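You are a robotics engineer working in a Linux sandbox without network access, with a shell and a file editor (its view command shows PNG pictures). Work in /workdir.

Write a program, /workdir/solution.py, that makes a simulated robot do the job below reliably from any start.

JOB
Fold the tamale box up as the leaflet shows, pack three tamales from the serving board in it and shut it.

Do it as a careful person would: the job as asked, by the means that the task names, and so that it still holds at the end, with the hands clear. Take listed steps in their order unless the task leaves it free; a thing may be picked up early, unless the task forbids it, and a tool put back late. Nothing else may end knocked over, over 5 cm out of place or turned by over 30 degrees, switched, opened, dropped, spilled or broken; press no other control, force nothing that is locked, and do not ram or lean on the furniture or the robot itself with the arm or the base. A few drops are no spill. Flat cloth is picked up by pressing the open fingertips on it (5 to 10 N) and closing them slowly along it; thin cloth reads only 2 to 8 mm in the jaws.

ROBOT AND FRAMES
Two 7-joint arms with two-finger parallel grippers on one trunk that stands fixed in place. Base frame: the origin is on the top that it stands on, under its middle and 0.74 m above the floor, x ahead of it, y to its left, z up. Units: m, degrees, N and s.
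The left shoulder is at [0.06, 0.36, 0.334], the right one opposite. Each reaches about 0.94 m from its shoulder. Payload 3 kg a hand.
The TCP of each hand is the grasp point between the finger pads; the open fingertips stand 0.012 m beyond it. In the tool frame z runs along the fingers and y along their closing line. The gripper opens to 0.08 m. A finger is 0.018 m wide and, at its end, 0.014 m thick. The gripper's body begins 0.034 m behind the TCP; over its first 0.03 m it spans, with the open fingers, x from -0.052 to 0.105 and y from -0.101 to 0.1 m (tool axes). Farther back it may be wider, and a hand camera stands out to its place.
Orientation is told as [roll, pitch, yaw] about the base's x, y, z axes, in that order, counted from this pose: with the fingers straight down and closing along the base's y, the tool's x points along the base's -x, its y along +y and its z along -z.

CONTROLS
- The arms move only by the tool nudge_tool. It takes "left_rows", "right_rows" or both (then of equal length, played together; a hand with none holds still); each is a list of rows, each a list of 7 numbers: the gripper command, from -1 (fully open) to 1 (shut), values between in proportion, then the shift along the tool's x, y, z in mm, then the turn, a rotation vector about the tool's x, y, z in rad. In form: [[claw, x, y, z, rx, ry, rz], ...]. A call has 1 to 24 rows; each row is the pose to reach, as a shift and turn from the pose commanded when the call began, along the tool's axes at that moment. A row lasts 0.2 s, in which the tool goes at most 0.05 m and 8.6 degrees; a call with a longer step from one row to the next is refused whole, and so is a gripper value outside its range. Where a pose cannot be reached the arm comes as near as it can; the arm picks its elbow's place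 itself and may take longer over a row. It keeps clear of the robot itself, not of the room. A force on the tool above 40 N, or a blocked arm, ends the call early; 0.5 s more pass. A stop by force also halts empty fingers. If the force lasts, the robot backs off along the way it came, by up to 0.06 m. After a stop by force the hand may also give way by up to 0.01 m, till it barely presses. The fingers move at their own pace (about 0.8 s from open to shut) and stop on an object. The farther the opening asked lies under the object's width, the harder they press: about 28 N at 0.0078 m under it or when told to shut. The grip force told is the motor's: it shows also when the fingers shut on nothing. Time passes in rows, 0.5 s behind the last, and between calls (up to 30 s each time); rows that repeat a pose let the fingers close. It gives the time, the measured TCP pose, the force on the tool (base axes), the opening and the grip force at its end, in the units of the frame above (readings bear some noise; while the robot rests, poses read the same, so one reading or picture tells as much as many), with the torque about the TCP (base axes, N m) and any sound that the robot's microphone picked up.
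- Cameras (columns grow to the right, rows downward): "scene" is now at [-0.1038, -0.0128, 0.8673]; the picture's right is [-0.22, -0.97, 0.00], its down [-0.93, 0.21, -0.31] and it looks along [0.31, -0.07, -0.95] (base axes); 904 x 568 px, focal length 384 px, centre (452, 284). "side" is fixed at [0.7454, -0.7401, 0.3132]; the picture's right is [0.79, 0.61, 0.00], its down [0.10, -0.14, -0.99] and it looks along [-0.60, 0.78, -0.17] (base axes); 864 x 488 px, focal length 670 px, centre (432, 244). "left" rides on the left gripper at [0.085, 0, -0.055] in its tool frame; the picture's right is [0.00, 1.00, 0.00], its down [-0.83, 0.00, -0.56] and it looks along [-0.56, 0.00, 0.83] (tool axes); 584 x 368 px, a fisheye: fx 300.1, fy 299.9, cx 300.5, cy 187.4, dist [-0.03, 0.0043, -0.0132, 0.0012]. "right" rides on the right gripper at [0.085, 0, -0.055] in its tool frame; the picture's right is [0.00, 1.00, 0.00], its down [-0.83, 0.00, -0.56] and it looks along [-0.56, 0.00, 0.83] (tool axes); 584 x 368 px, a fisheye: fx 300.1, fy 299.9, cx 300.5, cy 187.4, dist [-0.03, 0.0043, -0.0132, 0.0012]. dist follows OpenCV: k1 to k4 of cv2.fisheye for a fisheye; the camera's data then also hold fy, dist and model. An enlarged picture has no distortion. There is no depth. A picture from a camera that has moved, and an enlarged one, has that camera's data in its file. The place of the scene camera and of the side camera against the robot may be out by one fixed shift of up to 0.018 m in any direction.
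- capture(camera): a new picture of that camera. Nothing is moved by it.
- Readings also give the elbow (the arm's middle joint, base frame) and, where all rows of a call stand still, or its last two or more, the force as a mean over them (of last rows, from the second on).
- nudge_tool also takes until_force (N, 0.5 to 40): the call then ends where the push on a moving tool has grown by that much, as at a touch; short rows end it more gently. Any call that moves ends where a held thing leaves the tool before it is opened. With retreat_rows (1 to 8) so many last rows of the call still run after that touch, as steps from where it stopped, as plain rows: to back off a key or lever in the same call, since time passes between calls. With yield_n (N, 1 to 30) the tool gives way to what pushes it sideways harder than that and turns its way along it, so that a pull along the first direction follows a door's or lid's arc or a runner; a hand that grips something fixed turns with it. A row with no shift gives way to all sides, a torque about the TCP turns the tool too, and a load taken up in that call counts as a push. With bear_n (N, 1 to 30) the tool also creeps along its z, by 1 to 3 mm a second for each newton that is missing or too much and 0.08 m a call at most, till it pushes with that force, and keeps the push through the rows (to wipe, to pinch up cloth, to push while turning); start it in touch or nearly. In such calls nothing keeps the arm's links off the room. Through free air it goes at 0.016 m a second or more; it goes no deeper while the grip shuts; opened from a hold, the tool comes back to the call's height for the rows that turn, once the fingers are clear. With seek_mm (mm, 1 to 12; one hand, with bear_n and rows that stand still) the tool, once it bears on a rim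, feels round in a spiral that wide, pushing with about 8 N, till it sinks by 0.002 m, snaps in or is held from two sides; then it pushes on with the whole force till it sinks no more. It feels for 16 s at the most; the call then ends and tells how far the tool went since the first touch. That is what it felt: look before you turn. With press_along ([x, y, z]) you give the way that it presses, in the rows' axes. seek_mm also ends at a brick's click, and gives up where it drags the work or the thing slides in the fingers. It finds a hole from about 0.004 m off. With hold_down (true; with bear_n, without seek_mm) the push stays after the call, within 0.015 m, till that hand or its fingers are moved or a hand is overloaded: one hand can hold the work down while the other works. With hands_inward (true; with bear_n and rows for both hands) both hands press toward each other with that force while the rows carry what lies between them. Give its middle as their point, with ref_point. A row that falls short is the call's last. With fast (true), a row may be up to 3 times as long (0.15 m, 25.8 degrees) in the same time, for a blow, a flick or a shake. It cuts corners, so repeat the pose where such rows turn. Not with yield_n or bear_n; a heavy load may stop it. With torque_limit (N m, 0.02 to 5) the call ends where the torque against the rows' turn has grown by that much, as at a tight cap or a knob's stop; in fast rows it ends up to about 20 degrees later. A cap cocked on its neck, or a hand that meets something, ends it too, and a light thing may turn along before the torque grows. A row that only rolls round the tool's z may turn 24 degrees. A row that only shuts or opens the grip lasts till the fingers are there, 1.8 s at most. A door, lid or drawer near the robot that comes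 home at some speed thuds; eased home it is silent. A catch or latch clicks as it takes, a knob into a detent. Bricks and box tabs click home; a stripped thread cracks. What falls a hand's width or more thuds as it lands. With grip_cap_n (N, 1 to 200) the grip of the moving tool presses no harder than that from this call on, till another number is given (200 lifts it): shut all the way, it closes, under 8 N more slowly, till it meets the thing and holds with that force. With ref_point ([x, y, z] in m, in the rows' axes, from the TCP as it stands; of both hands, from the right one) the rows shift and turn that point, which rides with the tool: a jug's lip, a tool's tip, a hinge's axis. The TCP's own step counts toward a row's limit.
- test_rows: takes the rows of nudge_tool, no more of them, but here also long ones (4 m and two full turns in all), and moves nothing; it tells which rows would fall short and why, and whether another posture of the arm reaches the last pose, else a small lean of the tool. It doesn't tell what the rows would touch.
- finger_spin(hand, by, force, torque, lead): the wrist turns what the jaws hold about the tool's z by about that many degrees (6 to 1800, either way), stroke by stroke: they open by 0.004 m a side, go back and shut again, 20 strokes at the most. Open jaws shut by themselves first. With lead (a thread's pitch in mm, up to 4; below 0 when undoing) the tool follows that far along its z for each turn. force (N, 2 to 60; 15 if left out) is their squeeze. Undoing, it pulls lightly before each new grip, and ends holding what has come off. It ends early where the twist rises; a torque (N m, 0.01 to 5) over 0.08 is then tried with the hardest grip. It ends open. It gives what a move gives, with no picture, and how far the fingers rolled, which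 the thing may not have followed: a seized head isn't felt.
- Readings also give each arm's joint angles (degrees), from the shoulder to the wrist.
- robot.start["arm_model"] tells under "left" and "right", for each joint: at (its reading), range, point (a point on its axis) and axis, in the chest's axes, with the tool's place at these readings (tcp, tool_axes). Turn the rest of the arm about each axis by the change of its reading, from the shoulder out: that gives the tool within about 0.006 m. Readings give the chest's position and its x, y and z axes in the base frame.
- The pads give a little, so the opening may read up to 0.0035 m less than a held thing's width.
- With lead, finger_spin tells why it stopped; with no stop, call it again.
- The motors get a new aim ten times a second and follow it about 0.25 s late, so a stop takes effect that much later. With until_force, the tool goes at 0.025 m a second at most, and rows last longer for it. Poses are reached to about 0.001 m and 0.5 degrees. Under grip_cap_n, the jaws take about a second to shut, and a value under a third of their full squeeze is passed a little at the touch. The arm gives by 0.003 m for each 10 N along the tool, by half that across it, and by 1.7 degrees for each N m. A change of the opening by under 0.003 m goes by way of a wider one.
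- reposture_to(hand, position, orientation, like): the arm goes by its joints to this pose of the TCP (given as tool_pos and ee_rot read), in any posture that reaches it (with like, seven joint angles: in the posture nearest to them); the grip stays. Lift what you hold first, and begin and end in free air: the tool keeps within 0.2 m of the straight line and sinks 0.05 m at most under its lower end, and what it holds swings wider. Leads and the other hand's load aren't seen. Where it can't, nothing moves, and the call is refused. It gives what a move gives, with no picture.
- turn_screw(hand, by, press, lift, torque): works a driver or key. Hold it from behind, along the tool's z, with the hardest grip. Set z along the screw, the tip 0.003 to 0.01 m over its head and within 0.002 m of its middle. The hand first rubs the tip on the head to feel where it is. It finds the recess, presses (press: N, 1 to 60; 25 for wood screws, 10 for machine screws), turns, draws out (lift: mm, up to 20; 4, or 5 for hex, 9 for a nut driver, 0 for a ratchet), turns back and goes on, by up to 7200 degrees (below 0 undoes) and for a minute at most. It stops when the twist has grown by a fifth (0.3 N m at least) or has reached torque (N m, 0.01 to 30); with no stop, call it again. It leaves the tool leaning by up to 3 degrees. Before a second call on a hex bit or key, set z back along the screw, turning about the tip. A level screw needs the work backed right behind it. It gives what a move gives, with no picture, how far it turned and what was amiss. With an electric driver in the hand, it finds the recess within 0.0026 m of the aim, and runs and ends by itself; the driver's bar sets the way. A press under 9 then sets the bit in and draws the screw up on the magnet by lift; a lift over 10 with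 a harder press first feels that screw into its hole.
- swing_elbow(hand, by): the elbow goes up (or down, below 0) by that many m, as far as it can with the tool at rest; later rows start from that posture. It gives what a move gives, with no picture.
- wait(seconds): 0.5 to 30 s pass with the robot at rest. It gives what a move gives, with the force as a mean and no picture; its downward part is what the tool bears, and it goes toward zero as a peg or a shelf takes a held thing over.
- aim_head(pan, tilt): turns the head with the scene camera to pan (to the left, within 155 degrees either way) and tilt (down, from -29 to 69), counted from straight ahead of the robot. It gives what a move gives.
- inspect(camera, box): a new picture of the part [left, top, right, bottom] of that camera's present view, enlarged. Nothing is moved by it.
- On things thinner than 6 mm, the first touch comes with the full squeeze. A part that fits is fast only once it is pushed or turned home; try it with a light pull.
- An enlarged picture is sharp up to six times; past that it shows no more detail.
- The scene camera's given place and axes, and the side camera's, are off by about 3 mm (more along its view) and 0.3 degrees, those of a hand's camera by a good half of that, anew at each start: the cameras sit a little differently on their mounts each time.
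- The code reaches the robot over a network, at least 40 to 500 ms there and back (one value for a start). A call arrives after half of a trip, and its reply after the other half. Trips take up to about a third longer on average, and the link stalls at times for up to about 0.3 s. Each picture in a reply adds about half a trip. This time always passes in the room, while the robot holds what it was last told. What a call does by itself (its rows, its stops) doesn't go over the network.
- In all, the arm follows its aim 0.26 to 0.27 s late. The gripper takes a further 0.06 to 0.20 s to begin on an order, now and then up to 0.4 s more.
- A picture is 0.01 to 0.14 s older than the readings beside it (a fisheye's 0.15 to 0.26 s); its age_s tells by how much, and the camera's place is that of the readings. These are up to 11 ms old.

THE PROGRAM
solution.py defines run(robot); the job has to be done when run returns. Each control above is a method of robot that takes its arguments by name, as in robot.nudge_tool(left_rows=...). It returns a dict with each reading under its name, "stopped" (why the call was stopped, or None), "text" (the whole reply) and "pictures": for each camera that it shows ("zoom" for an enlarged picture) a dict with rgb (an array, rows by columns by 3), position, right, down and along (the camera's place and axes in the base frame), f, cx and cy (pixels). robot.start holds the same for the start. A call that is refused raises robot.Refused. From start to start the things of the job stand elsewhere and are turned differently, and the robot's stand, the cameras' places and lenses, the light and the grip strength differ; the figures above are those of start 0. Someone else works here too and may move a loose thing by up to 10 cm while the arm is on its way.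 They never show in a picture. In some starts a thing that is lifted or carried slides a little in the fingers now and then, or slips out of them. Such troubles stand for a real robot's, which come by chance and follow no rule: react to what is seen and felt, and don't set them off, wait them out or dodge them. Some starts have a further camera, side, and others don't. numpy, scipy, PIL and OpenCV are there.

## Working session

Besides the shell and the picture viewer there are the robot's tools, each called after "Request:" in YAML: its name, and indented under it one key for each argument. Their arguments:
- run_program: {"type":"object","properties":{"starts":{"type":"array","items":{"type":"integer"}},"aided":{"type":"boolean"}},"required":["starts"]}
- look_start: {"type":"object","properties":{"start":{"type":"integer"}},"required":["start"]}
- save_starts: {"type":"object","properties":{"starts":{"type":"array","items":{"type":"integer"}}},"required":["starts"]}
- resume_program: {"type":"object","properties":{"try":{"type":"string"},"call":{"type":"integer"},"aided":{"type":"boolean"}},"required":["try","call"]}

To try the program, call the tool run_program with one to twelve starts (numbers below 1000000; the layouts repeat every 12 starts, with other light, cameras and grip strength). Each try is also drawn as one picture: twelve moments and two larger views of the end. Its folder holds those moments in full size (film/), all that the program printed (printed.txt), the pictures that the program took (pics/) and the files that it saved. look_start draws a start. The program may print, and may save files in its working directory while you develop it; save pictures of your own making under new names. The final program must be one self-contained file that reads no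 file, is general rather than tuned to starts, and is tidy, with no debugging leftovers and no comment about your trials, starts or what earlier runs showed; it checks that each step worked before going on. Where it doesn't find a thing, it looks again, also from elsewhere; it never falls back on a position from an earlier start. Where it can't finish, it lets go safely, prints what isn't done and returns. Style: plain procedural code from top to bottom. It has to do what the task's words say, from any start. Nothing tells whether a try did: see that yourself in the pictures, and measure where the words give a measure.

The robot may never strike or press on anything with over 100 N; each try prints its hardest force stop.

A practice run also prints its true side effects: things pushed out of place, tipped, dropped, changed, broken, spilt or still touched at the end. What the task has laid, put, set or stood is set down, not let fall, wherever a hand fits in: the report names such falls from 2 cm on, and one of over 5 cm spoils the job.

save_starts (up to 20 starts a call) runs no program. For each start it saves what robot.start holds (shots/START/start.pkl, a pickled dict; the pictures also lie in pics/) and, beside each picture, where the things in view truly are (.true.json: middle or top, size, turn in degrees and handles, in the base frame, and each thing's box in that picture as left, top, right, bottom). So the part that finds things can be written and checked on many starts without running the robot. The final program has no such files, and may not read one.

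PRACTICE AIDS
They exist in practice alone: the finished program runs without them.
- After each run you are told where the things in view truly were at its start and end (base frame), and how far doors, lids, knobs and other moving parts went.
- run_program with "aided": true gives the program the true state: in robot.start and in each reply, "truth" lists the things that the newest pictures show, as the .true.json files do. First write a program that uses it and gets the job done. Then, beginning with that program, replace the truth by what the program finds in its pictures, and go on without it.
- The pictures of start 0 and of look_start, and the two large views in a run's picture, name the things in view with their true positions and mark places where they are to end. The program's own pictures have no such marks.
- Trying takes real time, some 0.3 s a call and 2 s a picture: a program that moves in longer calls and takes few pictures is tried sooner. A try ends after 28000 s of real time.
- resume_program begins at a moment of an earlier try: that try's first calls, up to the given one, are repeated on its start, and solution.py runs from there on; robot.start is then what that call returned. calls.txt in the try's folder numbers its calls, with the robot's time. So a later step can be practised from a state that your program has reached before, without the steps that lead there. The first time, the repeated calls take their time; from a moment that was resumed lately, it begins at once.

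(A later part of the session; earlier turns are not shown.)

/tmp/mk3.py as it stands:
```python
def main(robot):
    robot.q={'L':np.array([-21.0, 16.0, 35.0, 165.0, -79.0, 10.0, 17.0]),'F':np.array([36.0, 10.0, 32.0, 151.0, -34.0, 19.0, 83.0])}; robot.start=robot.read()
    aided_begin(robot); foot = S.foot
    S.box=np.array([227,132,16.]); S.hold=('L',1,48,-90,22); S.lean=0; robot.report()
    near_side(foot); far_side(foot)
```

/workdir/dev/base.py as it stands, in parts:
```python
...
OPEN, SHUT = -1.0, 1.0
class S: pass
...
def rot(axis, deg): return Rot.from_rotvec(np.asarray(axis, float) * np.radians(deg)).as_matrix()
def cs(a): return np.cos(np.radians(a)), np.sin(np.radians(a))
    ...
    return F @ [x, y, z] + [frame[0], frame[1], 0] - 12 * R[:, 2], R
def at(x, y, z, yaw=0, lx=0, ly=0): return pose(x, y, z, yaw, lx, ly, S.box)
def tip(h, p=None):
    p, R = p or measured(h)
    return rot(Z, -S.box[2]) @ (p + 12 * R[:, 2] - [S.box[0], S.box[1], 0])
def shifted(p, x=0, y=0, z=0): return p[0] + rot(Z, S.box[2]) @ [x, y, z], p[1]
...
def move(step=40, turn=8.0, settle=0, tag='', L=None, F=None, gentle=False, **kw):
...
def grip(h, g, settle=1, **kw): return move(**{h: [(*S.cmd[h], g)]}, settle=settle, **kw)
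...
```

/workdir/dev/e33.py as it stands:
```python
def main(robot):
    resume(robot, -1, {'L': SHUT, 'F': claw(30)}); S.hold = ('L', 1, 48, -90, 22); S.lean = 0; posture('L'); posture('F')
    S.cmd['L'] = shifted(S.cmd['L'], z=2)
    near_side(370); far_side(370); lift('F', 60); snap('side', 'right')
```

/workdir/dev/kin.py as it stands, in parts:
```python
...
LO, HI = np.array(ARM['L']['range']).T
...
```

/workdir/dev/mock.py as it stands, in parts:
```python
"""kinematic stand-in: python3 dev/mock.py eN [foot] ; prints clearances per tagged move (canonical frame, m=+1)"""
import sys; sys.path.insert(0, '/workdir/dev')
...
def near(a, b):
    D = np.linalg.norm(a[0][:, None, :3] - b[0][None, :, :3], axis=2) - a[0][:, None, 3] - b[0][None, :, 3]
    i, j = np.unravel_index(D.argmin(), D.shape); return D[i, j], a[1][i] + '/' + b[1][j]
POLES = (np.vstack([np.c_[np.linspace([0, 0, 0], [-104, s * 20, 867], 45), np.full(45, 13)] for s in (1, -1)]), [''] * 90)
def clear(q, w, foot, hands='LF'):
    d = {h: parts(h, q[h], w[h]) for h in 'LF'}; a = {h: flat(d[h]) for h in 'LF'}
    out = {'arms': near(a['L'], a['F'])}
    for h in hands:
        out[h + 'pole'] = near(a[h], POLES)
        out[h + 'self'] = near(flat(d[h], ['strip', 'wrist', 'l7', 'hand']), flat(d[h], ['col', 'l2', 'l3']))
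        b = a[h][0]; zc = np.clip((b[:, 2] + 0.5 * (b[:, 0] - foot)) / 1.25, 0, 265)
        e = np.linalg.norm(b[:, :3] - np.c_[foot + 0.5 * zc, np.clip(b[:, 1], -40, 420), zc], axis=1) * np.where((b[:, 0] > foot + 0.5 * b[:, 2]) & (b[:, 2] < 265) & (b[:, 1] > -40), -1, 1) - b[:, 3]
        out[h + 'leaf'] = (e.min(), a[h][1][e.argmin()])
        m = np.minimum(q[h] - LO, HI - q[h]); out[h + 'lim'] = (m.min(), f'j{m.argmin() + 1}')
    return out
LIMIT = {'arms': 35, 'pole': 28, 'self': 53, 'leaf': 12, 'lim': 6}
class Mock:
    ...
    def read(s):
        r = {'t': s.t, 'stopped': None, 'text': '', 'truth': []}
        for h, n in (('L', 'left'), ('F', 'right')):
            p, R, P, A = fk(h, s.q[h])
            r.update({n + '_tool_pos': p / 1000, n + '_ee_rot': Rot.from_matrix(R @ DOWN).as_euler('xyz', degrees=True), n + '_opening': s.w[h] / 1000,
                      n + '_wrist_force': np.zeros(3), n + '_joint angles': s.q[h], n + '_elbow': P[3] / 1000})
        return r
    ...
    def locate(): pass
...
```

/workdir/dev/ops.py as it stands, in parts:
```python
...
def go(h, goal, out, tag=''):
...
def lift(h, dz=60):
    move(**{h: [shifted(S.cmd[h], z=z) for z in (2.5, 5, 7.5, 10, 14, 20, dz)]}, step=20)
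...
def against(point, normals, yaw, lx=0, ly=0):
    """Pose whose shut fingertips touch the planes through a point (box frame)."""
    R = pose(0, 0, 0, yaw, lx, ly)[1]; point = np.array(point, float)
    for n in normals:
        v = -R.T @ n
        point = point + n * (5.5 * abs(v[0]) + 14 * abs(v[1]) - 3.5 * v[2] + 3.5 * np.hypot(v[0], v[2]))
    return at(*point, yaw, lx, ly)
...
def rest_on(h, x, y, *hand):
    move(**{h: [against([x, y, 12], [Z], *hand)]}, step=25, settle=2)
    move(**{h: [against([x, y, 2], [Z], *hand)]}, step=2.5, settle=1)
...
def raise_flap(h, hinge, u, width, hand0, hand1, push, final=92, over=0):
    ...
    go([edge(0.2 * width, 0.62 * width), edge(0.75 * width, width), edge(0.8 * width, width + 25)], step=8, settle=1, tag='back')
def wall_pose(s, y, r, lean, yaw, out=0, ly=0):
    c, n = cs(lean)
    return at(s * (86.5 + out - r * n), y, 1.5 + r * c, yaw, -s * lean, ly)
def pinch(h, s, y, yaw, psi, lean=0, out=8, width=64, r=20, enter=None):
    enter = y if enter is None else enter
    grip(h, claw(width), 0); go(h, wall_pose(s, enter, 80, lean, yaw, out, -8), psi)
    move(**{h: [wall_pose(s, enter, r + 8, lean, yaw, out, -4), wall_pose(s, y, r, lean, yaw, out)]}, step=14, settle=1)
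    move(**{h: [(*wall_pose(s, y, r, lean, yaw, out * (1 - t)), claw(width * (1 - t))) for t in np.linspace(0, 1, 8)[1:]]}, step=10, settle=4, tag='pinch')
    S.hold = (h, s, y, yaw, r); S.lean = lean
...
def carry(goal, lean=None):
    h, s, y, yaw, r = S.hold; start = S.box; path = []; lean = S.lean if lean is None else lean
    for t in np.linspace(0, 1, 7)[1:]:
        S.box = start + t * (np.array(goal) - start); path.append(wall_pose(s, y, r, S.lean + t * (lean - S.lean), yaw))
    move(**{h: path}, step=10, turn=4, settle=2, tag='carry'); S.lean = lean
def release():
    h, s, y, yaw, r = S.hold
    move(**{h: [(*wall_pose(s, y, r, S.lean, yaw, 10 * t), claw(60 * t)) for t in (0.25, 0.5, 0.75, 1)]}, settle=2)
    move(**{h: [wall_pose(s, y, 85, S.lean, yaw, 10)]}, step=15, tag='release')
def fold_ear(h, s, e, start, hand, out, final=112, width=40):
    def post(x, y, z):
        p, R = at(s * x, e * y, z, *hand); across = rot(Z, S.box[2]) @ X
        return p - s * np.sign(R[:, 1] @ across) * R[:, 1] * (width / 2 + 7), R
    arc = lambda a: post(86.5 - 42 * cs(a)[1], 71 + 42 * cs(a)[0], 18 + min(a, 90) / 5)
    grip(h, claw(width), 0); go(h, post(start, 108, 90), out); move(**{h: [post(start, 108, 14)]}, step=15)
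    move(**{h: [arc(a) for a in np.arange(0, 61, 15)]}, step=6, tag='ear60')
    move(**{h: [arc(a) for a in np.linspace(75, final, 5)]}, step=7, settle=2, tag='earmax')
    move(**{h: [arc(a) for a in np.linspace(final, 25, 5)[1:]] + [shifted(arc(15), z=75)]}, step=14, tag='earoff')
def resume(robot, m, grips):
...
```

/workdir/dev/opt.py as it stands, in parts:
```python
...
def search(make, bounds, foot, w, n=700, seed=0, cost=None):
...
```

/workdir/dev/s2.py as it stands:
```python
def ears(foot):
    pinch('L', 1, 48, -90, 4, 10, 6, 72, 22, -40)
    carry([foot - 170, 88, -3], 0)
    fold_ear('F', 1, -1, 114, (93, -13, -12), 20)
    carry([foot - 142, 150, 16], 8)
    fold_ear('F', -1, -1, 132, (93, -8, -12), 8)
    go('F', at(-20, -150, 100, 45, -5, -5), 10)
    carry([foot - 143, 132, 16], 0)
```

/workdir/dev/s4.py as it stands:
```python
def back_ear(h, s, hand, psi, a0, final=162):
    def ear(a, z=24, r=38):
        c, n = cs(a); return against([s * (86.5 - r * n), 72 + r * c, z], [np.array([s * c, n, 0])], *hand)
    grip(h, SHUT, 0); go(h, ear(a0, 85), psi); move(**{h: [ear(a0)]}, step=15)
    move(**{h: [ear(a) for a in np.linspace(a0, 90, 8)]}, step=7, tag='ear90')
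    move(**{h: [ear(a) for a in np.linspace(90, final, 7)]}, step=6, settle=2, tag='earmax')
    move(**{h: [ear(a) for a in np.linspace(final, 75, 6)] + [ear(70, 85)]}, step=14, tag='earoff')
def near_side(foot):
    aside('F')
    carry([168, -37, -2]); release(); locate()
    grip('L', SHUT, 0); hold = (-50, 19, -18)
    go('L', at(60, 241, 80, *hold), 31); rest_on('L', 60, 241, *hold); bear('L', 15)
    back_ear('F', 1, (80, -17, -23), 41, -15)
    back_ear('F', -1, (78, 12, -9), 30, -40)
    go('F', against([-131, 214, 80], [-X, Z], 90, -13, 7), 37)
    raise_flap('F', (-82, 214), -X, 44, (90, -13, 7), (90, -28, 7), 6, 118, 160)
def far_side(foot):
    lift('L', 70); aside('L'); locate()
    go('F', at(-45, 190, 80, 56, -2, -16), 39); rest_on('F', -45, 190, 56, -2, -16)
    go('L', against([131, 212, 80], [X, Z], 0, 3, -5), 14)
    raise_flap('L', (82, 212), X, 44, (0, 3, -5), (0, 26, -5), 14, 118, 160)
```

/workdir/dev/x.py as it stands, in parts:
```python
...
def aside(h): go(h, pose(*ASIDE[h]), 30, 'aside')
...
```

View /tmp/m.png

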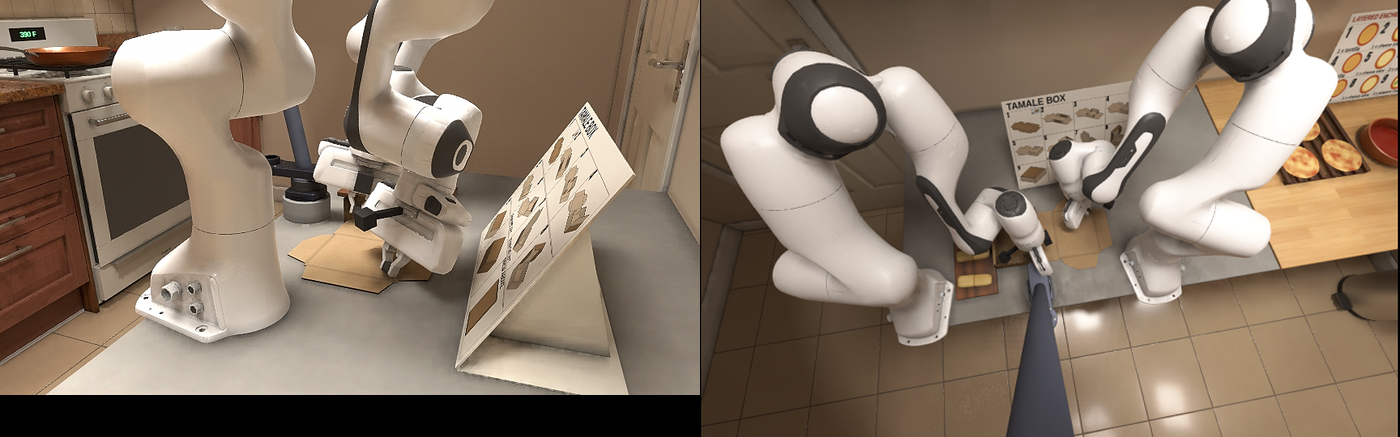

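```bash
cd /workdir; export OMP_NUM_THREADS=1; python3 - <<'E'
s=open('dev/mock.py').read()
s=s.replace("for s in (1, -1)]), [''] * 90)","for s in (1, -1)] + [[[0, 0, z, 37] for z in (10, 35, 60, 85)]]), [''] * 94)\nTRAY = {'box': None}\nRIM = np.array([[x, -72, 50, 4] for x in np.linspace(-87, 87, 16)] + [[s * 86.5, y, 52, 2] for s in (1, -1) for y in np.linspace(-70, 72, 14)], float)")
s=s.replace("        m = np.minimum(q[h] - LO","""        if TRAY['box'] is not None:
            bx = TRAY['box'](); c_, s_ = np.cos(np.radians(bx[2])), np.sin(np.radians(bx[2])); rim = RIM.copy(); rim[:, :2] = RIM[:, :2] @ [[c_, s_], [-s_, c_]] + bx[:2]
            body = d[h]['hand'][:20]; out[h + 'tray'] = near((body, ['body'] * 16 + ['black', 'cam', 'arm', 'arm']), (rim, [''] * len(rim)))
        out[h + 'table'] = ((d[h]['hand'][:20, 2] - d[h]['hand'][:20, 3]).min(), '')
        m = np.minimum(q[h] - LO""")
s=s.replace("'leaf': 12, 'lim': 6}","'leaf': 12, 'lim': 6, 'tray': 3, 'table': 8}").replace("'arms': 35, 'pole': 28","'arms': 25, 'pole': 24")
open('dev/mock.py','w').write(s)
s=open('dev/s4.py').read()
s=s.replace("def back_ear(h, s, hand, psi, a0, final=162):\n    def ear(a, z=24, r=38):\n","def back_ear(h, s, hand0, hand1, psi, a0, final=160):\n    def ear(a, z=28, r=38):\n        hand = hand0 + (np.array(hand1) - hand0) * np.clip((a - 60) / 80, 0, 1)\n")
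s=s.replace("(80, -17, -23), 41","(80, -17, -23), (80, -8, -5), 41").replace("(78, 12, -9), 30","(78, 12, -9), (50, 12, -4), 30")
open('dev/s4.py','w').write(s)
E
sed -i "s/    near_side(foot)/    TRAY['box']=lambda: S.box; near_side(foot)/" /tmp/mk3.py; cat dev/s1.py dev/s2.py dev/s3.py dev/s4.py /tmp/mk3.py > dev/x.py; python3 dev/mock.py x 340
```

```text
   wander [ -5.  -1. -60.]
carry    t=11 L[256,8,36] q[0,31,49,147,-66,25,16] !! Lself=52(strip/l2) Lleaf=-7(hand)
   wander [70. -3. 26.]
         t=31 F[280,59,96] q[-18,44,69,145,-116,35,63] !! arms=17(l7/hand)
         t=33 F[280,59,39] q[-12,52,61,141,-126,38,68] !! arms=19(l7/hand) Ftray=-14(cam/)
ear90    t=37 F[217,42,39] q[-9,50,64,147,-115,43,68] !! arms=16(hand/hand) Ftray=-14(cam/)
earoff   t=43 F[223,53,96] q[-16,43,73,149,-112,39,68] !! arms=24(hand/hand)
         t=48 F[51,56,97] q[6,32,67,153,-62,17,53] !! Fpole=19(hand/)
         t=50 F[51,56,40] q[24,36,46,147,-78,11,66] !! Fpole=3(hand/)
ear90    t=55 F[125,49,40] q[11,37,50,148,-65,15,54] !! Fpole=2(hand/)
         t=66 F[28,183,95] q[41,45,59,117,-58,64,46] !! arms=18(hand/hand)
         t=120 L[316,169,25] q[-18,22,41,159,-63,20,82] !! Lleaf=7(hand)
         t=122 L[316,169,16] q[-16,24,38,157,-67,20,85] !! Lleaf=3(hand)
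land     t=124 L[316,169,13] q[-15,25,37,157,-68,20,86] !! Lleaf=1(hand)
push     t=131 L[306,169,14] q[-15,24,37,158,-69,19,87] !! Lleaf=2(hand)
arc      t=136 L[288,170,48] q[-36,21,62,162,-37,29,60] !! Lleaf=12(hand)
drop     t=139 L[314,169,19] q[-16,23,39,158,-66,20,84] !! Lleaf=6(hand)
up       t=144 L[257,171,39] q[-37,30,61,160,-33,38,56] !! Lleaf=9(hand)
over     t=148 L[236,172,25] q[-32,30,57,161,-36,34,59] !! arms=21(hand/hand)
back     t=152 L[290,170,83] q[-59,17,87,164,-30,33,55] !! arms=24(hand/hand)
```

```bash
cd /workdir; export OMP_NUM_THREADS=1; python3 - <<'E'
s=open('dev/s4.py').read()
s=s.replace("z=28, r=38","z=33, r=38").replace("[168, -37, -2]","[168, -28, -10]").replace("(80, -17, -23), (80, -8, -5), 41","(82, -17, -15), (80, -8, -5), 41").replace("(78, 12, -9), (50, 12, -4), 30","(92, 12, -6), (60, 12, -4), 30")
s=s.replace("hold = (-50, 19, -18)","hold = (-50, 17, -12)").replace("60, 241","60, 243")
s=s.replace("    lift('L', 70); aside('L'); locate()\n","    lift('L', 70); aside('L'); go('F', at(-30, 0, 130, 80, 10, -5), 30); aside('F'); locate()\n    pinch('L', 1, 0, -90, 15, 0, 0, 50, 22); carry([min(165, foot - 185), -38, 0]); release(); aside('L'); locate()\n")
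open('dev/s4.py','w').write(s)
E
cat dev/s1.py dev/s2.py dev/s3.py dev/s4.py /tmp/mk3.py > dev/x.py; python3 dev/mock.py x 350
```

```text
   wander [ -5.  -1. -60.]
carry    t=11 L[262,4,36] q[-1,32,49,146,-67,26,8] !! Lself=52(strip/l2) Lleaf=1(hand)
         t=22 L[272,198,27] q[-39,32,61,159,-58,43,18] !! Lleaf=7(hand)
         t=24 L[272,198,17] q[-36,34,58,158,-61,43,20] !! Lleaf=2(hand)
bear     t=26 L[272,198,12] q[-35,35,56,158,-62,43,20] !! Lleaf=-0(hand)
   wander [52. -8. 24.]
ear90    t=37 F[227,44,44] q[-8,50,66,145,-104,49,68] !! arms=13(hand/hand)
earoff   t=43 F[235,55,96] q[-14,43,75,147,-98,47,64] !! arms=24(hand/hand)
         t=50 F[64,81,45] q[24,37,48,145,-67,15,49] !! Fpole=11(hand/)
ear90    t=55 F[137,61,45] q[12,36,50,147,-59,16,45] !! arms=21(hand/hand) Fpole=11(hand/)
         t=65 F[60,210,95] q[42,47,56,111,-55,65,48] !! arms=-5(l2/l7)
         t=67 F[60,210,27] q[46,53,50,109,-61,61,51] !! arms=0(l2/l7)
         t=69 F[60,210,18] q[47,54,49,108,-62,61,52] !! arms=15(col/l7)
land     t=72 F[60,210,15] q[47,55,49,108,-62,61,52] !! arms=15(col/l7)
bear     t=74 L[272,198,4] q[-33,36,54,157,-64,43,22] !! arms=15(col/l7) Lleaf=-3(hand)
push     t=77 F[67,209,16] q[46,54,49,109,-62,60,51] !! arms=13(col/l7)
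arc      t=82 F[86,205,51] q[47,49,49,110,-61,66,51] !! arms=3(l2/l7)
drop     t=85 F[62,209,21] q[47,54,49,109,-61,61,51] !! arms=-3(l2/l7)
up       t=90 F[119,199,42] q[50,49,45,109,-65,70,54] !! arms=8(l2/l7)
over     t=95 F[145,195,26] q[48,50,43,109,-67,68,53] !! arms=11(col/l7)
back     t=99 F[86,205,86] q[45,45,52,111,-58,68,50] !! arms=-0(l2/l7)
         t=102 L[272,198,74] q[-57,27,83,163,-47,47,10] !! arms=0(l2/l7) Lleaf=-2(hand)
aside    t=106 L[338,190,282] q[-106,39,136,152,-17,71,27] !! arms=-12(l2/l7)
         t=110 F[140,-24,142] q[-44,31,103,166,-45,27,31] !! arms=-12(l2/l7)
   wander [93. 28. 36.]
over     t=176 L[226,173,25] q[-31,28,56,164,-33,31,59] !! arms=21(hand/hand)
back     t=180 L[280,173,83] q[-63,16,93,166,-26,31,55] !! arms=24(hand/hand)
```

```bash
cd /workdir; export OMP_NUM_THREADS=1; python3 - <<'E'
s=open('dev/s4.py').read()
s=s.replace("[168, -28, -10]","[182, -39, -2]").replace("(92, 12, -6), (60, 12, -4), 30","(88, 12, -6), (60, 12, -4), 30").replace("hold = (-50, 17, -12)","hold = (-50, 19, -15)").replace("214","206")
s=s.replace("    lift('L', 70); aside('L'); go('F', at(-30, 0, 130, 80, 10, -5), 30); aside('F'); locate()\n    pinch('L', 1, 0, -90, 15, 0, 0, 50, 22); carry([min(165, foot - 185), -38, 0]); release(); aside('L'); locate()\n","    lift('L', 70); aside('L'); locate()\n")
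open('dev/s4.py','w').write(s)
E
cat dev/s1.py dev/s2.py dev/s3.py dev/s4.py /tmp/mk3.py > dev/x.py; python3 dev/mock.py x 370;  cat dev/base.py dev/ops.py dev/s1.py dev/s2.py dev/s3.py dev/s4.py dev/e33.py > solution.py
```

```text
   wander [ -5.  -1. -60.]
carry    t=11 L[270,6,36] q[-1,32,49,146,-65,26,14] !! Lself=52(strip/l2)
   wander [57. -6. 26.]
         t=31 F[294,59,96] q[-17,44,70,143,-102,40,51] !! arms=18(l7/hand)
         t=33 F[294,59,44] q[-11,50,62,140,-112,42,56] !! arms=20(l7/hand)
ear90    t=37 F[231,41,44] q[-10,49,65,146,-106,45,60] !! arms=9(hand/hand)
earoff   t=43 F[237,53,96] q[-15,43,74,147,-100,43,57] !! arms=20(hand/hand)
         t=48 F[64,54,97] q[4,32,69,153,-53,20,35] !! Fpole=16(hand/)
         t=50 F[64,54,45] q[21,35,49,149,-65,14,43] !! Fpole=2(hand/)
ear90    t=55 F[139,46,45] q[9,36,52,149,-57,17,36] !! arms=23(hand/hand) Fpole=2(hand/)
         t=66 F[42,173,95] q[38,44,60,120,-58,63,46] !! arms=19(hand/hand)
over     t=95 F[128,170,26] q[46,47,46,117,-72,65,52] !! arms=21(hand/hand)
over     t=147 L[250,170,25] q[-34,33,57,159,-38,37,59] !! arms=21(hand/hand)
back     t=152 L[304,168,83] q[-55,19,83,162,-32,35,56] !! arms=24(hand/hand)
```

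Request:
resume_program:
  try: "063_start7"
  call: 132
  aided: true

```text
start 7: the program ran to its end; ended at 358 s after 27 calls; force stops 2, the hardest at 44 N; side effects: tamale box lid is still touched; picture: runs/065_start7/film.png
truly, at the start (base frame, m): tamale box middle [0.139, -0.133, 0.002], turned 174.0 degrees; tamale middle [0.146, 0.195, 0.022], turned -180.0 degrees; tamale box inside top [0.139, -0.135, 0.003], turned 174.0 degrees; tamale middle [0.228, 0.195, 0.022], turned -175.0 degrees; tamale middle [0.064, 0.195, 0.022], turned 175.0 degrees; box leaflet middle [0.466, -0.182, 0.133], turned -87.0 degrees; door lever middle [0.772, 0.612, 0.281], turned to -0.0 degrees (shut 0.0, open 40.0); tamale box left front ear middle [0.261, -0.045, 0.002], turned to -0.0 degrees (shut 90.0, open 0.0); serving board middle [0.146, 0.195, 0.006], turned -90.0 degrees; tamale box left side middle [0.252, -0.144, 0.002], turned to -0.0 degrees (shut 90.0, open 0.0)
truly, at the end (base frame, m): tamale box middle [0.208, 0.054, 0.002], turned 176.0 degrees; tamale middle [0.145, 0.202, 0.022], turned 178.0 degrees; tamale box inside top [0.208, 0.052, 0.003], turned 176.0 degrees; tamale middle [0.226, 0.2, 0.022], turned -177.0 degrees; tamale middle [0.063, 0.204, 0.022], turned 174.0 degrees; tamale box left lid wing middle [0.295, -0.153, 0.002], turned to 1.2 degrees (shut 90.0, open 0.0); tamale box lid flap middle [0.186, -0.233, 0.002], turned to 0.8 degrees (shut 90.0, open 0.0); tamale box lid middle [0.193, -0.142, 0.002], turned to 0.1 degrees (shut 90.0, open 0.0); tamale box right lid wing middle [0.091, -0.138, 0.002], turned to 0.5 degrees (shut 90.0, open 0.0); tamale box right back ear middle [0.144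, -0.019, 0.029], turned to 77.4 degrees (shut 90.0, open 0.0); tamale box back wall middle [0.2, -0.047, 0.002], turned to -0.1 degrees (shut 90.0, open 0.0); tamale box left back ear middle [0.26, -0.019, 0.029], turned to 94.3 degrees (shut 90.0, open 0.0); tamale box right side middle [0.121, 0.06, 0.028], turned to 88.9 degrees (shut 90.0, open 0.0); box leaflet middle [0.466, -0.182, 0.133], turned -87.0 degrees; tamale box left side middle [0.294, 0.047, 0.028], turned to 88.9 degrees (shut 90.0, open 0.0); tamale box right front ear middle [0.155, 0.129, 0.029], turned to 89.7 degrees (shut 90.0, open 0.0)
truly, parts that move: door lever turns from 0 (shut) to 40 (open) degrees: -0 at the start, -0 to -0 on the way, -0 at the end; tamale box left front ear turns from 90 (shut) to 0 (open) degrees: -0 at the start, -0 to 89.6 on the way, 89.6 at the end; tamale box left side turns from 90 (shut) to 0 (open) degrees: -0 at the start, -0 to 91.4 on the way, 88.9 at the end; tamale box left back ear turns from 90 (shut) to 0 (open) degrees: -0.1 at the start, -0.1 to 172 on the way, 94.3 at the end; tamale box wall top turns from 90 (shut) to 0 (open) degrees: 85.2 at the start, 85.1 to 85.2 on the way, 85.1 at the end; tamale box right front ear turns from 90 (shut) to 0 (open) degrees: 89.6 at the start, 89.6 to 89.8 on the way, 89.7 at the end; tamale box inner wall turns from 90 (shut) to 0 (open) degrees: 94 at the start, 94 to 94.1 on the way, 94.1 at the end; tamale box front wall turns from 90 (shut) to 0 (open) degrees: 89.5 at the start, 89.5 to 89.5 on the way, 89.5 at the end
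    L q [-22, 17, 36, 163, -82, 10, 20] elbow [226, 376, 614]
    F q [56, 11, 12, 150, -29, 17, 79] elbow [120, -234, 627]
aside t=304 F=[5.4 -378.0 190.2] e=[0.4 0.0 0.2] f=[-0.4 0.1 0.1] q4,5=161,-30  | front=90 inner=94 Ffe=90 Fs=90 Ns=89 top=85 box=[226.0 132.0 16.0]
carry t=310 L=[85.2 47.4 20.8] e=[-1.3 -0.6 -2.7] f=[-0.1 -0.1 -0.2] q4,5=145,-66  | front=90 inner=94 Ffe=90 Fs=90 Nfe=90 Ns=89 top=85 box=[181.0 -40.0 -2.0]
release t=314 L=[94.6 47.3 84.1] e=[-1.9 -0.7 -2.4] f=[-0.2 -0.1 -0.1] q4,5=149,-50  | front=90 inner=94 Ffe=90 Fs=90 Nfe=90 Ns=89 top=85 box=[181.0 -39.0 -2.0]
bear t=323 L=[60.2 242.7 6.7] e=[0.2 -0.3 4.3] f=[-2.8 6.0 17.0] q4,5=159,-54  | Ffe=90 Fs=90 Nbe=-24 top=85 box=[181.0 -40.0 -2.0]
ear90 t=333 F=[48.3 84.6 34.2] e=[-0.2 1.1 1.2] f=[2.8 4.1 0.8] q4,5=145,-105  | front=90 inner=94 Fbe=95 Ffe=90 Fs=91 Nbe=-24 top=85 box=[150.0 -29.0 -9.0]
earmax t=336 F=[59.7 41.0 32.8] e=[0.3 -0.5 -0.2] f=[-1.0 1.5 0.2] q4,5=149,-94  | front=90 inner=94 Fbe=172 Ffe=90 Fs=89 Ns=89 top=85 box=[170.0 -38.0 -5.0]
earoff t=339 F=[55.9 97.2 84.9] e=[0.8 0.5 -0.1] f=[0.1 -0.1 -0.4] q4,5=147,-99  | inner=94 Fbe=95 Ffe=90 Fs=89 Nbe=-24 top=85 box=[170.0 -38.0 -5.0]
   STOP ear90 in row 11 (left hand): the force on the tool passed its limit at 44 N (the readings are from 11
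ear90 t=350 F=[-50.5 84.2 32.3] e=[-2.0 0.1 -0.7] f=[0.4 1.1 0.3] q4,5=149,-53  | inner=94 Fbe=94 Nbe=102 Nfe=90 Ns=92 top=85 box=[207.0 -34.0 1.0]
earmax t=354 F=[-55.2 46.2 34.8] e=[4.2 4.7 1.8] f=[11.4 16.4 2.0] q4,5=156,-49  | back=-4 inner=94 Fbe=94 lid=2 Nbe=142 Nfe=90 Ns=89 top=85 box=[206.0 -56.0 4.0] tilt=1
earoff t=356 F=[-55.9 96.9 84.5] e=[-0.2 -1.8 -0.5] f=[0.5 0.4 0.4] q4,5=150,-46  | Fbe=94 Fs=89 Nbe=77 Nfe=90 Ns=89 top=85 box=[208.0 -55.0 4.0]
 t=358 F=[-67.4 149.1 99.9] e=[77.4 -56.9 16.1] f=[-0.8 -0.9 -0.2] q4,5=136,-43 (left hand): the force on the tool passed its limit at 40 N (the readings are from | Fbe=94 Fs=89 Nbe=77 Nfe=90 Ns=89 box=[208.0 -54.0 4.0]
   SNAP Fbe=94 Fs=89 Nbe=77 Nfe=90 Ns=89 box=[208.0 -54.0 4.0]
ABORTED
```

```bash
cd /workdir; export OMP_NUM_THREADS=1; sed -i 's/^def at(x, y, z, yaw=0, lx=0, ly=0): return pose(x, y, z, yaw, lx, ly, S.box)/S.up = 0\ndef at(x, y, z, yaw=0, lx=0, ly=0): return pose(x, y, z + S.up, yaw, lx, ly, S.box)/; s/\[S.box\[0\], S.box\[1\], 0\])$/[S.box[0], S.box[1], S.up])/' dev/base.py; grep -n "S.up" dev/base.py; cat > /tmp/o13.py <<'E'
import sys; sys.path.insert(0,'/workdir/dev')
exec(open('/workdir/dev/opt.py').read())
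foot=float(sys.argv[1]); kind=sys.argv[2]; var=sys.argv[3]; S.up=float(sys.argv[4]); LIMIT['arms']=30
def misfit(box):
    pts=[(88,-77,0),(126,184,0),(126,243,0),(82,265,0),(65,310,0)]
    P=np.array(pts+[(-x,y,z) for x,y,z in pts],float)@rot(Z,box[2]).T+[box[0],box[1],0]
    leaf=np.minimum(P[:,0]-foot+8-0.4*S.up,P[:,1]+50).max(); board=np.minimum(-120-P[:,1],295-P[:,0]).max()
    return max(leaf,0)+max(board,0)*(S.up<30)+max(0,150-(box[0]-0.3*abs(box[2])))
def post(s,x,y,z,hand):
    p,R=at(x,y,z,*hand); return p-s*np.sign(R[:,1]@rot(Z,S.box[2])@X)*R[:,1]*27,R
def path(s,hand):
    pts=[(132 if s<0 else 114,108,90),(132 if s<0 else 114,108,14)]+[(86.5-42*cs(a)[1],71+42*cs(a)[0],z) for a,z in ((55,28),(143,36),(60,90))]
    return [post(s,s*x,y,z,hand) for x,y,z in pts]
def make(v):
    S.box=np.array([v['cx'],v['cy'],v['yaw']]); out=[]
    hold=(v['sH'],[{'front':lambda:at(v['hx'],-71,24,0,v['hlx'],0),'near':lambda:at(-86.5,-45,24,90,0,v['hlx']),'far':lambda:at(86.5,-45,24,90,0,v['hlx'])}[var]()])
    if 'n' in kind: out.append({'F':hold,'L':(v['sN'],path(-1,(v['a'],v['lx'],v['ly'])))})
    if 'f' in kind: out.append({'F':hold,'L':(v['sF'],path(1,(v['b'],v['fx'],v['fy'])))})
    return out
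B=dict(cx=(150,300),cy=(-160,20) if S.up else (-45,40),yaw=(-25,35),sH=(0,50),hx=(-45,45),hlx=(-12,12))
if 'n' in kind: B.update(sN=(-5,50),lx=(-12,3),ly=(-12,12),a=(-115,-60))
if 'f' in kind: B.update(sF=(-5,50),fx=(-12,8),fy=(-12,12),b=(-120,-60))
def cost(v): return 2*misfit([v['cx'],v['cy'],v['yaw']])
print(kind,var,S.up,end=' '); search(make,B,foot,{'L':40,'F':9},n=700,cost=cost,seed=1)
E
(for a in "f far 45" "f front 45" "f near 45" "f far 0"; do python3 /tmp/o13.py 325 $a; done > /tmp/a.txt 2>&1 &) ; for a in "n far 45" "n front 45" "n near 45" "n far 0"; do python3 /tmp/o13.py 325 $a; done; sleep 15; cat /tmp/a.txt
```

```text
28:S.up = 0
29:def at(x, y, z, yaw=0, lx=0, ly=0): return pose(x, y, z + S.up, yaw, lx, ly, S.box)
32:    return rot(Z, -S.box[2]) @ (p + 12 * R[:, 2] - [S.box[0], S.box[1], S.up])
n far 45.0 foot 325.0 score 25 {'cx': 300, 'cy': -115, 'yaw': 26, 'sH': 35, 'hx': 37, 'hlx': -12, 'sN': 31, 'lx': -12, 'ly': 12, 'a': -90}
    {'L': [-14, 31, 90, 149, -72, 48, 68], 'F': [-48, 38, 67, 149, -56, 28, -48]} 
n front 45.0 foot 325.0 score 18 {'cx': 300, 'cy': -158, 'yaw': 35, 'sH': 50, 'hx': 45, 'hlx': 12, 'sN': 13, 'lx': -6, 'ly': 4, 'a': -60}
    {'L': [22, 16, 58, 139, -35, 37, 83], 'F': [-60, 51, 78, 149, -66, 61, 39]} 
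n near 45.0 foot 325.0 score -11 {'cx': 281, 'cy': -27, 'yaw': 21, 'sH': 3, 'hx': 42, 'hlx': -12, 'sN': 25, 'lx': 2, 'ly': 1, 'a': -89}
    {'L': [-50, 28, 113, 166, -46, 33, 38], 'F': [-36, 3, 104, 170, 67, 6, -111]} arms=24(hand/hand) Lpole=27(hand/) Llim=8(j4) Flim=4(j4)
n far 0.0 foot 325.0 score -14 {'cx': 192, 'cy': -21, 'yaw': 1, 'sH': 18, 'hx': 4, 'hlx': -12, 'sN': 9, 'lx': -6, 'ly': -5, 'a': -97}
    {'L': [-61, 14, 140, 173, -37, 27, 18], 'F': [-6, 28, 37, 152, -94, 6, 30]} arms=29(hand/hand) Lpole=16(hand/) Llim=1(j4) Fleaf=18(hand)
f far 45.0 foot 325.0 score 7 {'cx': 279, 'cy': -148, 'yaw': 35, 'sH': 44, 'hx': 34, 'hlx': -12, 'sF': 30, 'fx': -12, 'fy': 12, 'b': -90}
    {'L': [-32, 30, 87, 150, -76, 42, 60], 'F': [-57, 45, 72, 152, -65, 36, -53]} arms=37(hand/hand)
f front 45.0 foot 325.0 score -10 {'cx': 237, 'cy': -16, 'yaw': 24, 'sH': 0, 'hx': -37, 'hlx': -12, 'sF': 24, 'fx': -1, 'fy': -5, 'b': -120}
    {'L': [-81, 28, 120, 166, -43, 42, -18], 'F': [43, 2, 1, 166, -84, 4, 104]} arms=29(hand/hand) Lleaf=13(hand) Llim=6(j4) Fself=52(strip/l3) Flim=8(j4)
f near 45.0 foot 325.0 score -2 {'cx': 191, 'cy': -36, 'yaw': 11, 'sH': 5, 'hx': -21, 'hlx': -12, 'sF': -3, 'fx': 5, 'fy': -5, 'b': -105}
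    {'L': [40, -13, 14, 164, 10, 36, -49], 'F': [8, 7, 45, 164, -123, -4, 75]} arms=38(hand/hand) Lleaf=19(hand) Llim=8(j4) Flim=10(j4)
f far 0.0 foot 325.0 score -8 {'cx': 156, 'cy': -37, 'yaw': 2, 'sH': 24, 'hx': -41, 'hlx': -12, 'sF': -5, 'fx': 2, 'fy': 3, 'b': -91}
    {'L': [7, -6, 56, 167, 30, 16, -55], 'F': [-17, 31, 47, 156, -105, 12, 38]} arms=26(hand/hand) Lleaf=19(hand) Llim=5(j4)
```

```bash
cd /workdir; export OMP_NUM_THREADS=1; python3 - <<'E'
s=open('dev/ops.py').read()
s=s.replace("def wall_pose(s, y, r, lean, yaw, out=0, ly=0):\n","S.ly = 0\ndef wall_pose(s, y, r, lean, yaw, out=0, ly=0):\n    ly = ly + S.ly\n")
s=s.replace("""    h, s, y, yaw, r = S.hold; start = S.box; path = []; lean = S.lean if lean is None else lean
    for t in np.linspace(0, 1, 7)[1:]:
        S.box = start + t * (np.array(goal) - start); path""","""    h, s, y, yaw, r = S.hold; start = np.r_[S.box, S.up]; path = []; lean = S.lean if lean is None else lean; goal = (*goal, 0)[:4]
    for t in np.linspace(0, 1, 7)[1:]:
        now = start + t * (np.array(goal) - start); S.box, S.up = now[:3], now[3]; path""")
s=s.replace("""    move(**{h: [arc(a) for a in np.linspace(75, final, 5)]}, step=7, settle=2, tag='earmax')
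    move(**{h: [arc(a) for a in np.linspace(final, 25, 5)[1:]] + [shifted(arc(15), z=75)]}, step=14, tag='earoff')""","""    move(**{h: [arc(a) for a in np.linspace(75, final, 7)]}, step=7, settle=2, tag='earmax')
    move(**{h: [arc(a) for a in np.linspace(final, final - 87, 5)[1:]] + [shifted(arc(final - 97), z=65)]}, step=14, tag='earoff')""")
open('dev/ops.py','w').write(s)
s=open('dev/s4.py').read()
s='''def back_ears(foot):
    aside('F'); carry([min(190, foot - 150), -20, 5]); release(); aside('L'); locate()
    S.ly = -10; pinch('F', 1, -45, 90, 35, 0, 0, 50, 24)
    carry([*S.box, 45]); carry([283, -145, 33, 45])
    fold_ear('L', 1, 1, 114, (-90, -12, 12), 30, 143)
    carry([295, -118, 28, 45])
    fold_ear('L', -1, 1, 132, (-90, -12, 12), 31, 143)
    aside('L'); carry([176, -22, -3, 45]); carry([176, -22, -3]); release(); S.ly = 0; locate()
def near_wing(foot):
    grip('L', SHUT, 0); grip('F', SHUT, 0); hold = (-50, 16, -15)
    go('F', at(0, 40, 130, 80, 5, -5), 35)
    go('L', at(60, 208, 80, *hold), 29); rest_on('L', 60, 208, *hold)
    go('F', against([-131, 206, 80], [-X, Z], 90, -12, 4), 38)
    raise_flap('F', (-82, 206), -X, 44, (90, -12, 4), (90, -28, 4), 6, 118, 160)
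def far_wing(foot):
    lift('L', 70); aside('L'); locate()
    go('F', at(-50, 200, 80, 52, -2, -16), 39); rest_on('F', -50, 200, 52, -2, -16)
    go('L', against([131, 202, 80], [X, Z], 0, 3, -5), 14)
    raise_flap('L', (82, 202), X, 44, (0, 3, -5), (0, 28, -5), 14, 118, 160)
'''
open('dev/s4.py','w').write(s)
E
sed -i "s/TRAY.*/back_ears(foot); near_wing(foot); far_wing(foot)/" /tmp/mk3.py; cat dev/s1.py dev/s2.py dev/s3.py dev/s4.py /tmp/mk3.py > dev/x.py; python3 dev/mock.py x 370
```

```text
   wander [ -5.  -1. -60.]
carry    t=9 L[272,35,36] q[-4,29,47,150,-66,23,19] !! Lself=52(strip/l2)
   wander [45.  6.  2.]
   wander [ 43.  -3. -10.]
carry    t=83 F[260,-74,82] q[-39,30,72,161,-81,20,21] !! Fself=47(strip/l2)
carry    t=86 F[260,-74,37] q[-27,38,57,155,-98,22,33] !! Fself=52(strip/l2)
release  t=90 F[270,-74,98] q[-45,28,78,162,-72,20,13] !! Fself=42(strip/l2)
         t=92 F[270,-74,98] q[-45,28,78,162,-72,20,13] !! Fself=42(strip/l2)
         t=96 F[179,17,142] q[-31,35,91,155,-54,36,30] !! Fself=42(strip/l2)
         t=108 F[40,192,95] q[39,46,60,118,-61,61,47] !! arms=13(wrist/hand)
over     t=189 L[248,175,25] q[-35,33,57,159,-36,38,57] !! arms=19(hand/l7)
back     t=194 L[301,173,83] q[-57,19,84,162,-31,35,54] !! arms=21(hand/l7)
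```

```bash
cd /workdir; export OMP_NUM_THREADS=1; sed -i "s/S.ly = -10; pinch('F', 1, -45, 90, 35/S.ly = -4; pinch('F', 1, -45, 90, 45/" dev/s4.py;  cat dev/s1.py dev/s2.py dev/s3.py dev/s4.py /tmp/mk3.py > dev/x.py; python3 dev/mock.py x 370; sed -i "s/near_side(370); far_side(370)/back_ears(370); near_wing(370); far_wing(370)/" dev/e33.py; cat dev/base.py dev/ops.py dev/s1.py dev/s2.py dev/s3.py dev/s4.py dev/e33.py > solution.py
```

```text
   wander [ -5.  -1. -60.]
carry    t=9 L[272,35,36] q[-4,29,47,150,-66,23,19] !! Lself=52(strip/l2)
   wander [40. -0. 14.]
   wander [ 43.  -3. -10.]
         t=108 F[40,192,95] q[39,46,60,118,-61,61,47] !! arms=13(wrist/hand)
over     t=189 L[248,175,25] q[-35,33,57,159,-36,38,57] !! arms=19(hand/l7)
back     t=194 L[301,173,83] q[-57,19,84,162,-31,35,54] !! arms=21(hand/l7)
```

Request:
resume_program:
  try: "063_start7"
  call: 132
  aided: true

```text
start 7: the program ran to its end; ended at 481 s after 76 calls; force stops 0; side effects: none; picture: runs/066_start7/film.png
truly, at the start (base frame, m): tamale box middle [0.139, -0.133, 0.002], turned 174.0 degrees; tamale middle [0.146, 0.195, 0.022], turned -180.0 degrees; tamale box inside top [0.139, -0.135, 0.003], turned 174.0 degrees; tamale middle [0.228, 0.195, 0.022], turned -175.0 degrees; tamale middle [0.064, 0.195, 0.022], turned 175.0 degrees; box leaflet middle [0.466, -0.182, 0.133], turned -87.0 degrees; door lever middle [0.772, 0.612, 0.281], turned to -0.0 degrees (shut 0.0, open 40.0); tamale box left front ear middle [0.261, -0.045, 0.002], turned to -0.0 degrees (shut 90.0, open 0.0); serving board middle [0.146, 0.195, 0.006], turned -90.0 degrees; tamale box left side middle [0.252, -0.144, 0.002], turned to -0.0 degrees (shut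 90.0, open 0.0)
truly, at the end (base frame, m): tamale box middle [0.174, 0.023, 0.002], turned -177.0 degrees; tamale middle [0.146, 0.195, 0.022], turned -180.0 degrees; tamale box inside top [0.174, 0.021, 0.003], turned -177.0 degrees; tamale middle [0.228, 0.195, 0.022], turned -175.0 degrees; tamale middle [0.064, 0.195, 0.022], turned 175.0 degrees; tamale box left lid wing middle [0.269, -0.172, 0.021], turned to 81.3 degrees (shut 90.0, open 0.0); tamale box lid middle [0.184, -0.174, 0.002], turned to -0.0 degrees (shut 90.0, open 0.0); tamale box right lid wing middle [0.082, -0.182, 0.002], turned to 0.3 degrees (shut 90.0, open 0.0); tamale box lid flap middle [0.188, -0.264, 0.002], turned to 0.2 degrees (shut 90.0, open 0.0); tamale box back wall middle [0.179, -0.078, 0.002], turned to -0.0 degrees (shut 90.0, open 0.0); tamale box right back ear middle [0.12, -0.055, 0.029], turned to 81.7 degrees (shut 90.0, open 0.0); tamale box left back ear middle [0.235, -0.05, 0.028], turned to 80.7 degrees (shut 90.0, open 0.0); box leaflet middle [0.466, -0.182, 0.133], turned -87.0 degrees; tamale box right side middle [0.087, 0.018, 0.028], turned to 89.0 degrees (shut 90.0, open 0.0); tamale box left side middle [0.261, 0.027, 0.028], turned to 89.1 degrees (shut 90.0, open 0.0); tamale box right front ear middle [0.113, 0.09, 0.029], turned to 89.6 degrees (shut 90.0, open 0.0)
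truly, parts that move: door lever turns from 0 (shut) to 40 (open) degrees: -0 at the start, -0 to -0 on the way, -0 at the end; tamale box left front ear turns from 90 (shut) to 0 (open) degrees: -0 at the start, -0 to 89.6 on the way, 89.6 at the end; tamale box left side turns from 90 (shut) to 0 (open) degrees: -0 at the start, -0 to 89.9 on the way, 89.1 at the end; tamale box left back ear turns from 90 (shut) to 0 (open) degrees: -0.1 at the start, -0.1 to 155.2 on the way, 80.7 at the end; tamale box wall top turns from 90 (shut) to 0 (open) degrees: 85.2 at the start, 85.1 to 85.2 on the way, 85.1 at the end; tamale box right front ear turns from 90 (shut) to 0 (open) degrees: 89.6 at the start, 89.6 to 89.6 on the way, 89.6 at the end; tamale box inner wall turns from 90 (shut) to 0 (open) degrees: 94 at the start, 94 to 94 on the way, 94 at the end; tamale box front wall turns from 90 (shut) to 0 (open) degrees: 89.5 at the start, 89.5 to 89.5 on the way, 89.5 at the end
89 Nbe=82 Ns=89 box=[176.0 -23.0 -3.0]
push t=410 F=[-129.3 205.9 3.9] e=[0.1 -0.1 -0.5] f=[0.3 0.1 -0.0] q4,5=115,-67  | Fbe=81 Ffe=90 Fs=89 Nbe=82 Ns=89 box=[176.0 -23.0 -3.0]
arc t=415 F=[-118.7 205.9 38.7] e=[0.5 -0.1 -0.2] f=[0.6 0.3 -0.4] q4,5=116,-65  | Fbe=81 Ffe=90 Fs=89 Nbe=82 Ns=89 box=[176.0 -23.0 -3.0]
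drop t=418 F=[-142.5 205.8 9.1] e=[0.3 -0.2 -0.2] f=[-0.3 -1.0 -0.2] q4,5=115,-65  | Fbe=81 Ffe=90 Fs=89 Nbe=82 Ns=89 box=[176.0 -23.0 -3.0]
up t=423 F=[-81.8 205.9 31.2] e=[-0.1 -0.1 0.1] f=[0.2 0.3 -0.1] q4,5=115,-70  | Fbe=81 Ffe=90 Fs=89 Nbe=82 Ns=89 box=[176.0 -23.0 -3.0]
over t=427 F=[-56.2 205.0 15.5] e=[-0.1 -1.0 0.5] f=[0.2 0.2 0.0] q4,5=115,-72  | Fbe=81 Ffe=90 Fs=89 Nbe=82 Ns=89 box=[176.0 -23.0 -3.0]
back t=431 F=[-117.1 206.3 74.6] e=[0.3 0.3 0.7] f=[0.1 0.5 1.5] q4,5=117,-61  | Fbe=81 Ffe=90 Fs=89 Nbe=82 Ns=89 box=[176.0 -23.0 -3.0]
aside t=436 L=[137.8 220.5 270.3] e=[0.2 0.4 0.3] f=[-0.1 0.2 -0.3] q4,5=151,-19  | Fbe=81 Fs=89 Nbe=82 Nfe=90 Ns=89 box=[175.0 -23.0 -3.0]
land t=449 L=[140.8 201.6 1.9] e=[0.9 -0.4 0.8] f=[-1.0 1.4 3.2] q4,5=155,-68  | Fbe=81 Fs=89 Nbe=82 Nfe=90 Ns=89 box=[175.0 -23.0 -3.0]
bear t=451 F=[-49.9 200.1 5.3] e=[0.1 0.1 6.2] f=[1.3 -3.2 18.3] q4,5=125,-94  | Fbe=81 Fs=89 Nbe=82 Nfe=90 Ns=89 box=[175.0 -22.0 -3.0]
bear t=453 F=[-49.9 200.1 5.2] e=[0.1 0.1 7.7] f=[1.1 -0.9 20.8] q4,5=125,-95  | Fbe=81 Fs=89 Nbe=82 Nfe=90 Ns=89 box=[175.0 -22.0 -3.0]
push t=456 L=[134.3 201.9 3.7] e=[4.1 -0.1 1.4] f=[8.5 0.3 -0.3] q4,5=156,-69  | Fbe=81 Fwg=2 Fs=89 Nbe=82 Nfe=90 Ns=89 box=[175.0 -22.0 -3.0]
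push t=458 L=[132.3 202.1 3.7] e=[4.6 0.1 1.3] f=[12.5 0.8 0.2] q4,5=156,-68  | Fbe=81 Fwg=2 Fs=89 Nbe=82 Nfe=90 Ns=89 box=[173.0 -22.0 -3.0]
arc t=463 L=[109.6 201.7 38.2] e=[0.5 -0.3 1.1] f=[0.1 0.4 -0.5] q4,5=159,-39  | Fbe=81 Fwg=15 Fs=89 Nbe=82 Nfe=90 Ns=89 box=[172.0 -22.0 -3.0]
drop t=466 L=[138.9 203.5 6.5] e=[1.0 1.5 -1.0] f=[0.3 -0.5 -0.3] q4,5=156,-67  | Fbe=81 Fwg=15 Fs=89 Nbe=82 Nfe=90 Ns=89 box=[172.0 -22.0 -3.0]
up t=470 L=[77.8 202.7 27.6] e=[1.4 0.7 -0.7] f=[4.5 0.7 -1.9] q4,5=157,-34  | Fbe=81 Fwg=112 Fs=89 Nbe=82 Nfe=90 Ns=89 box=[172.0 -22.0 -3.0]
over t=474 L=[56.4 202.3 15.2] e=[0.5 0.3 0.5] f=[3.2 2.2 4.6] q4,5=159,-36  | Fbe=81 Fwg=155 Fs=89 Nbe=82 Nfe=90 Ns=89 box=[172.0 -22.0 -3.0]
back t=478 L=[112.0 200.3 70.9] e=[-0.3 -1.7 -0.7] f=[1.1 -0.5 -1.1] q4,5=162,-32  | Fbe=81 Fwg=81 Fs=89 Nbe=82 Nfe=90 Ns=89 box=[172.0 -22.0 -3.0]
   SNAP Fbe=81 Fwg=81 Fs=89 Nbe=82 Nfe=90 Ns=89 box=[174.0 -23.0 -3.0]
```

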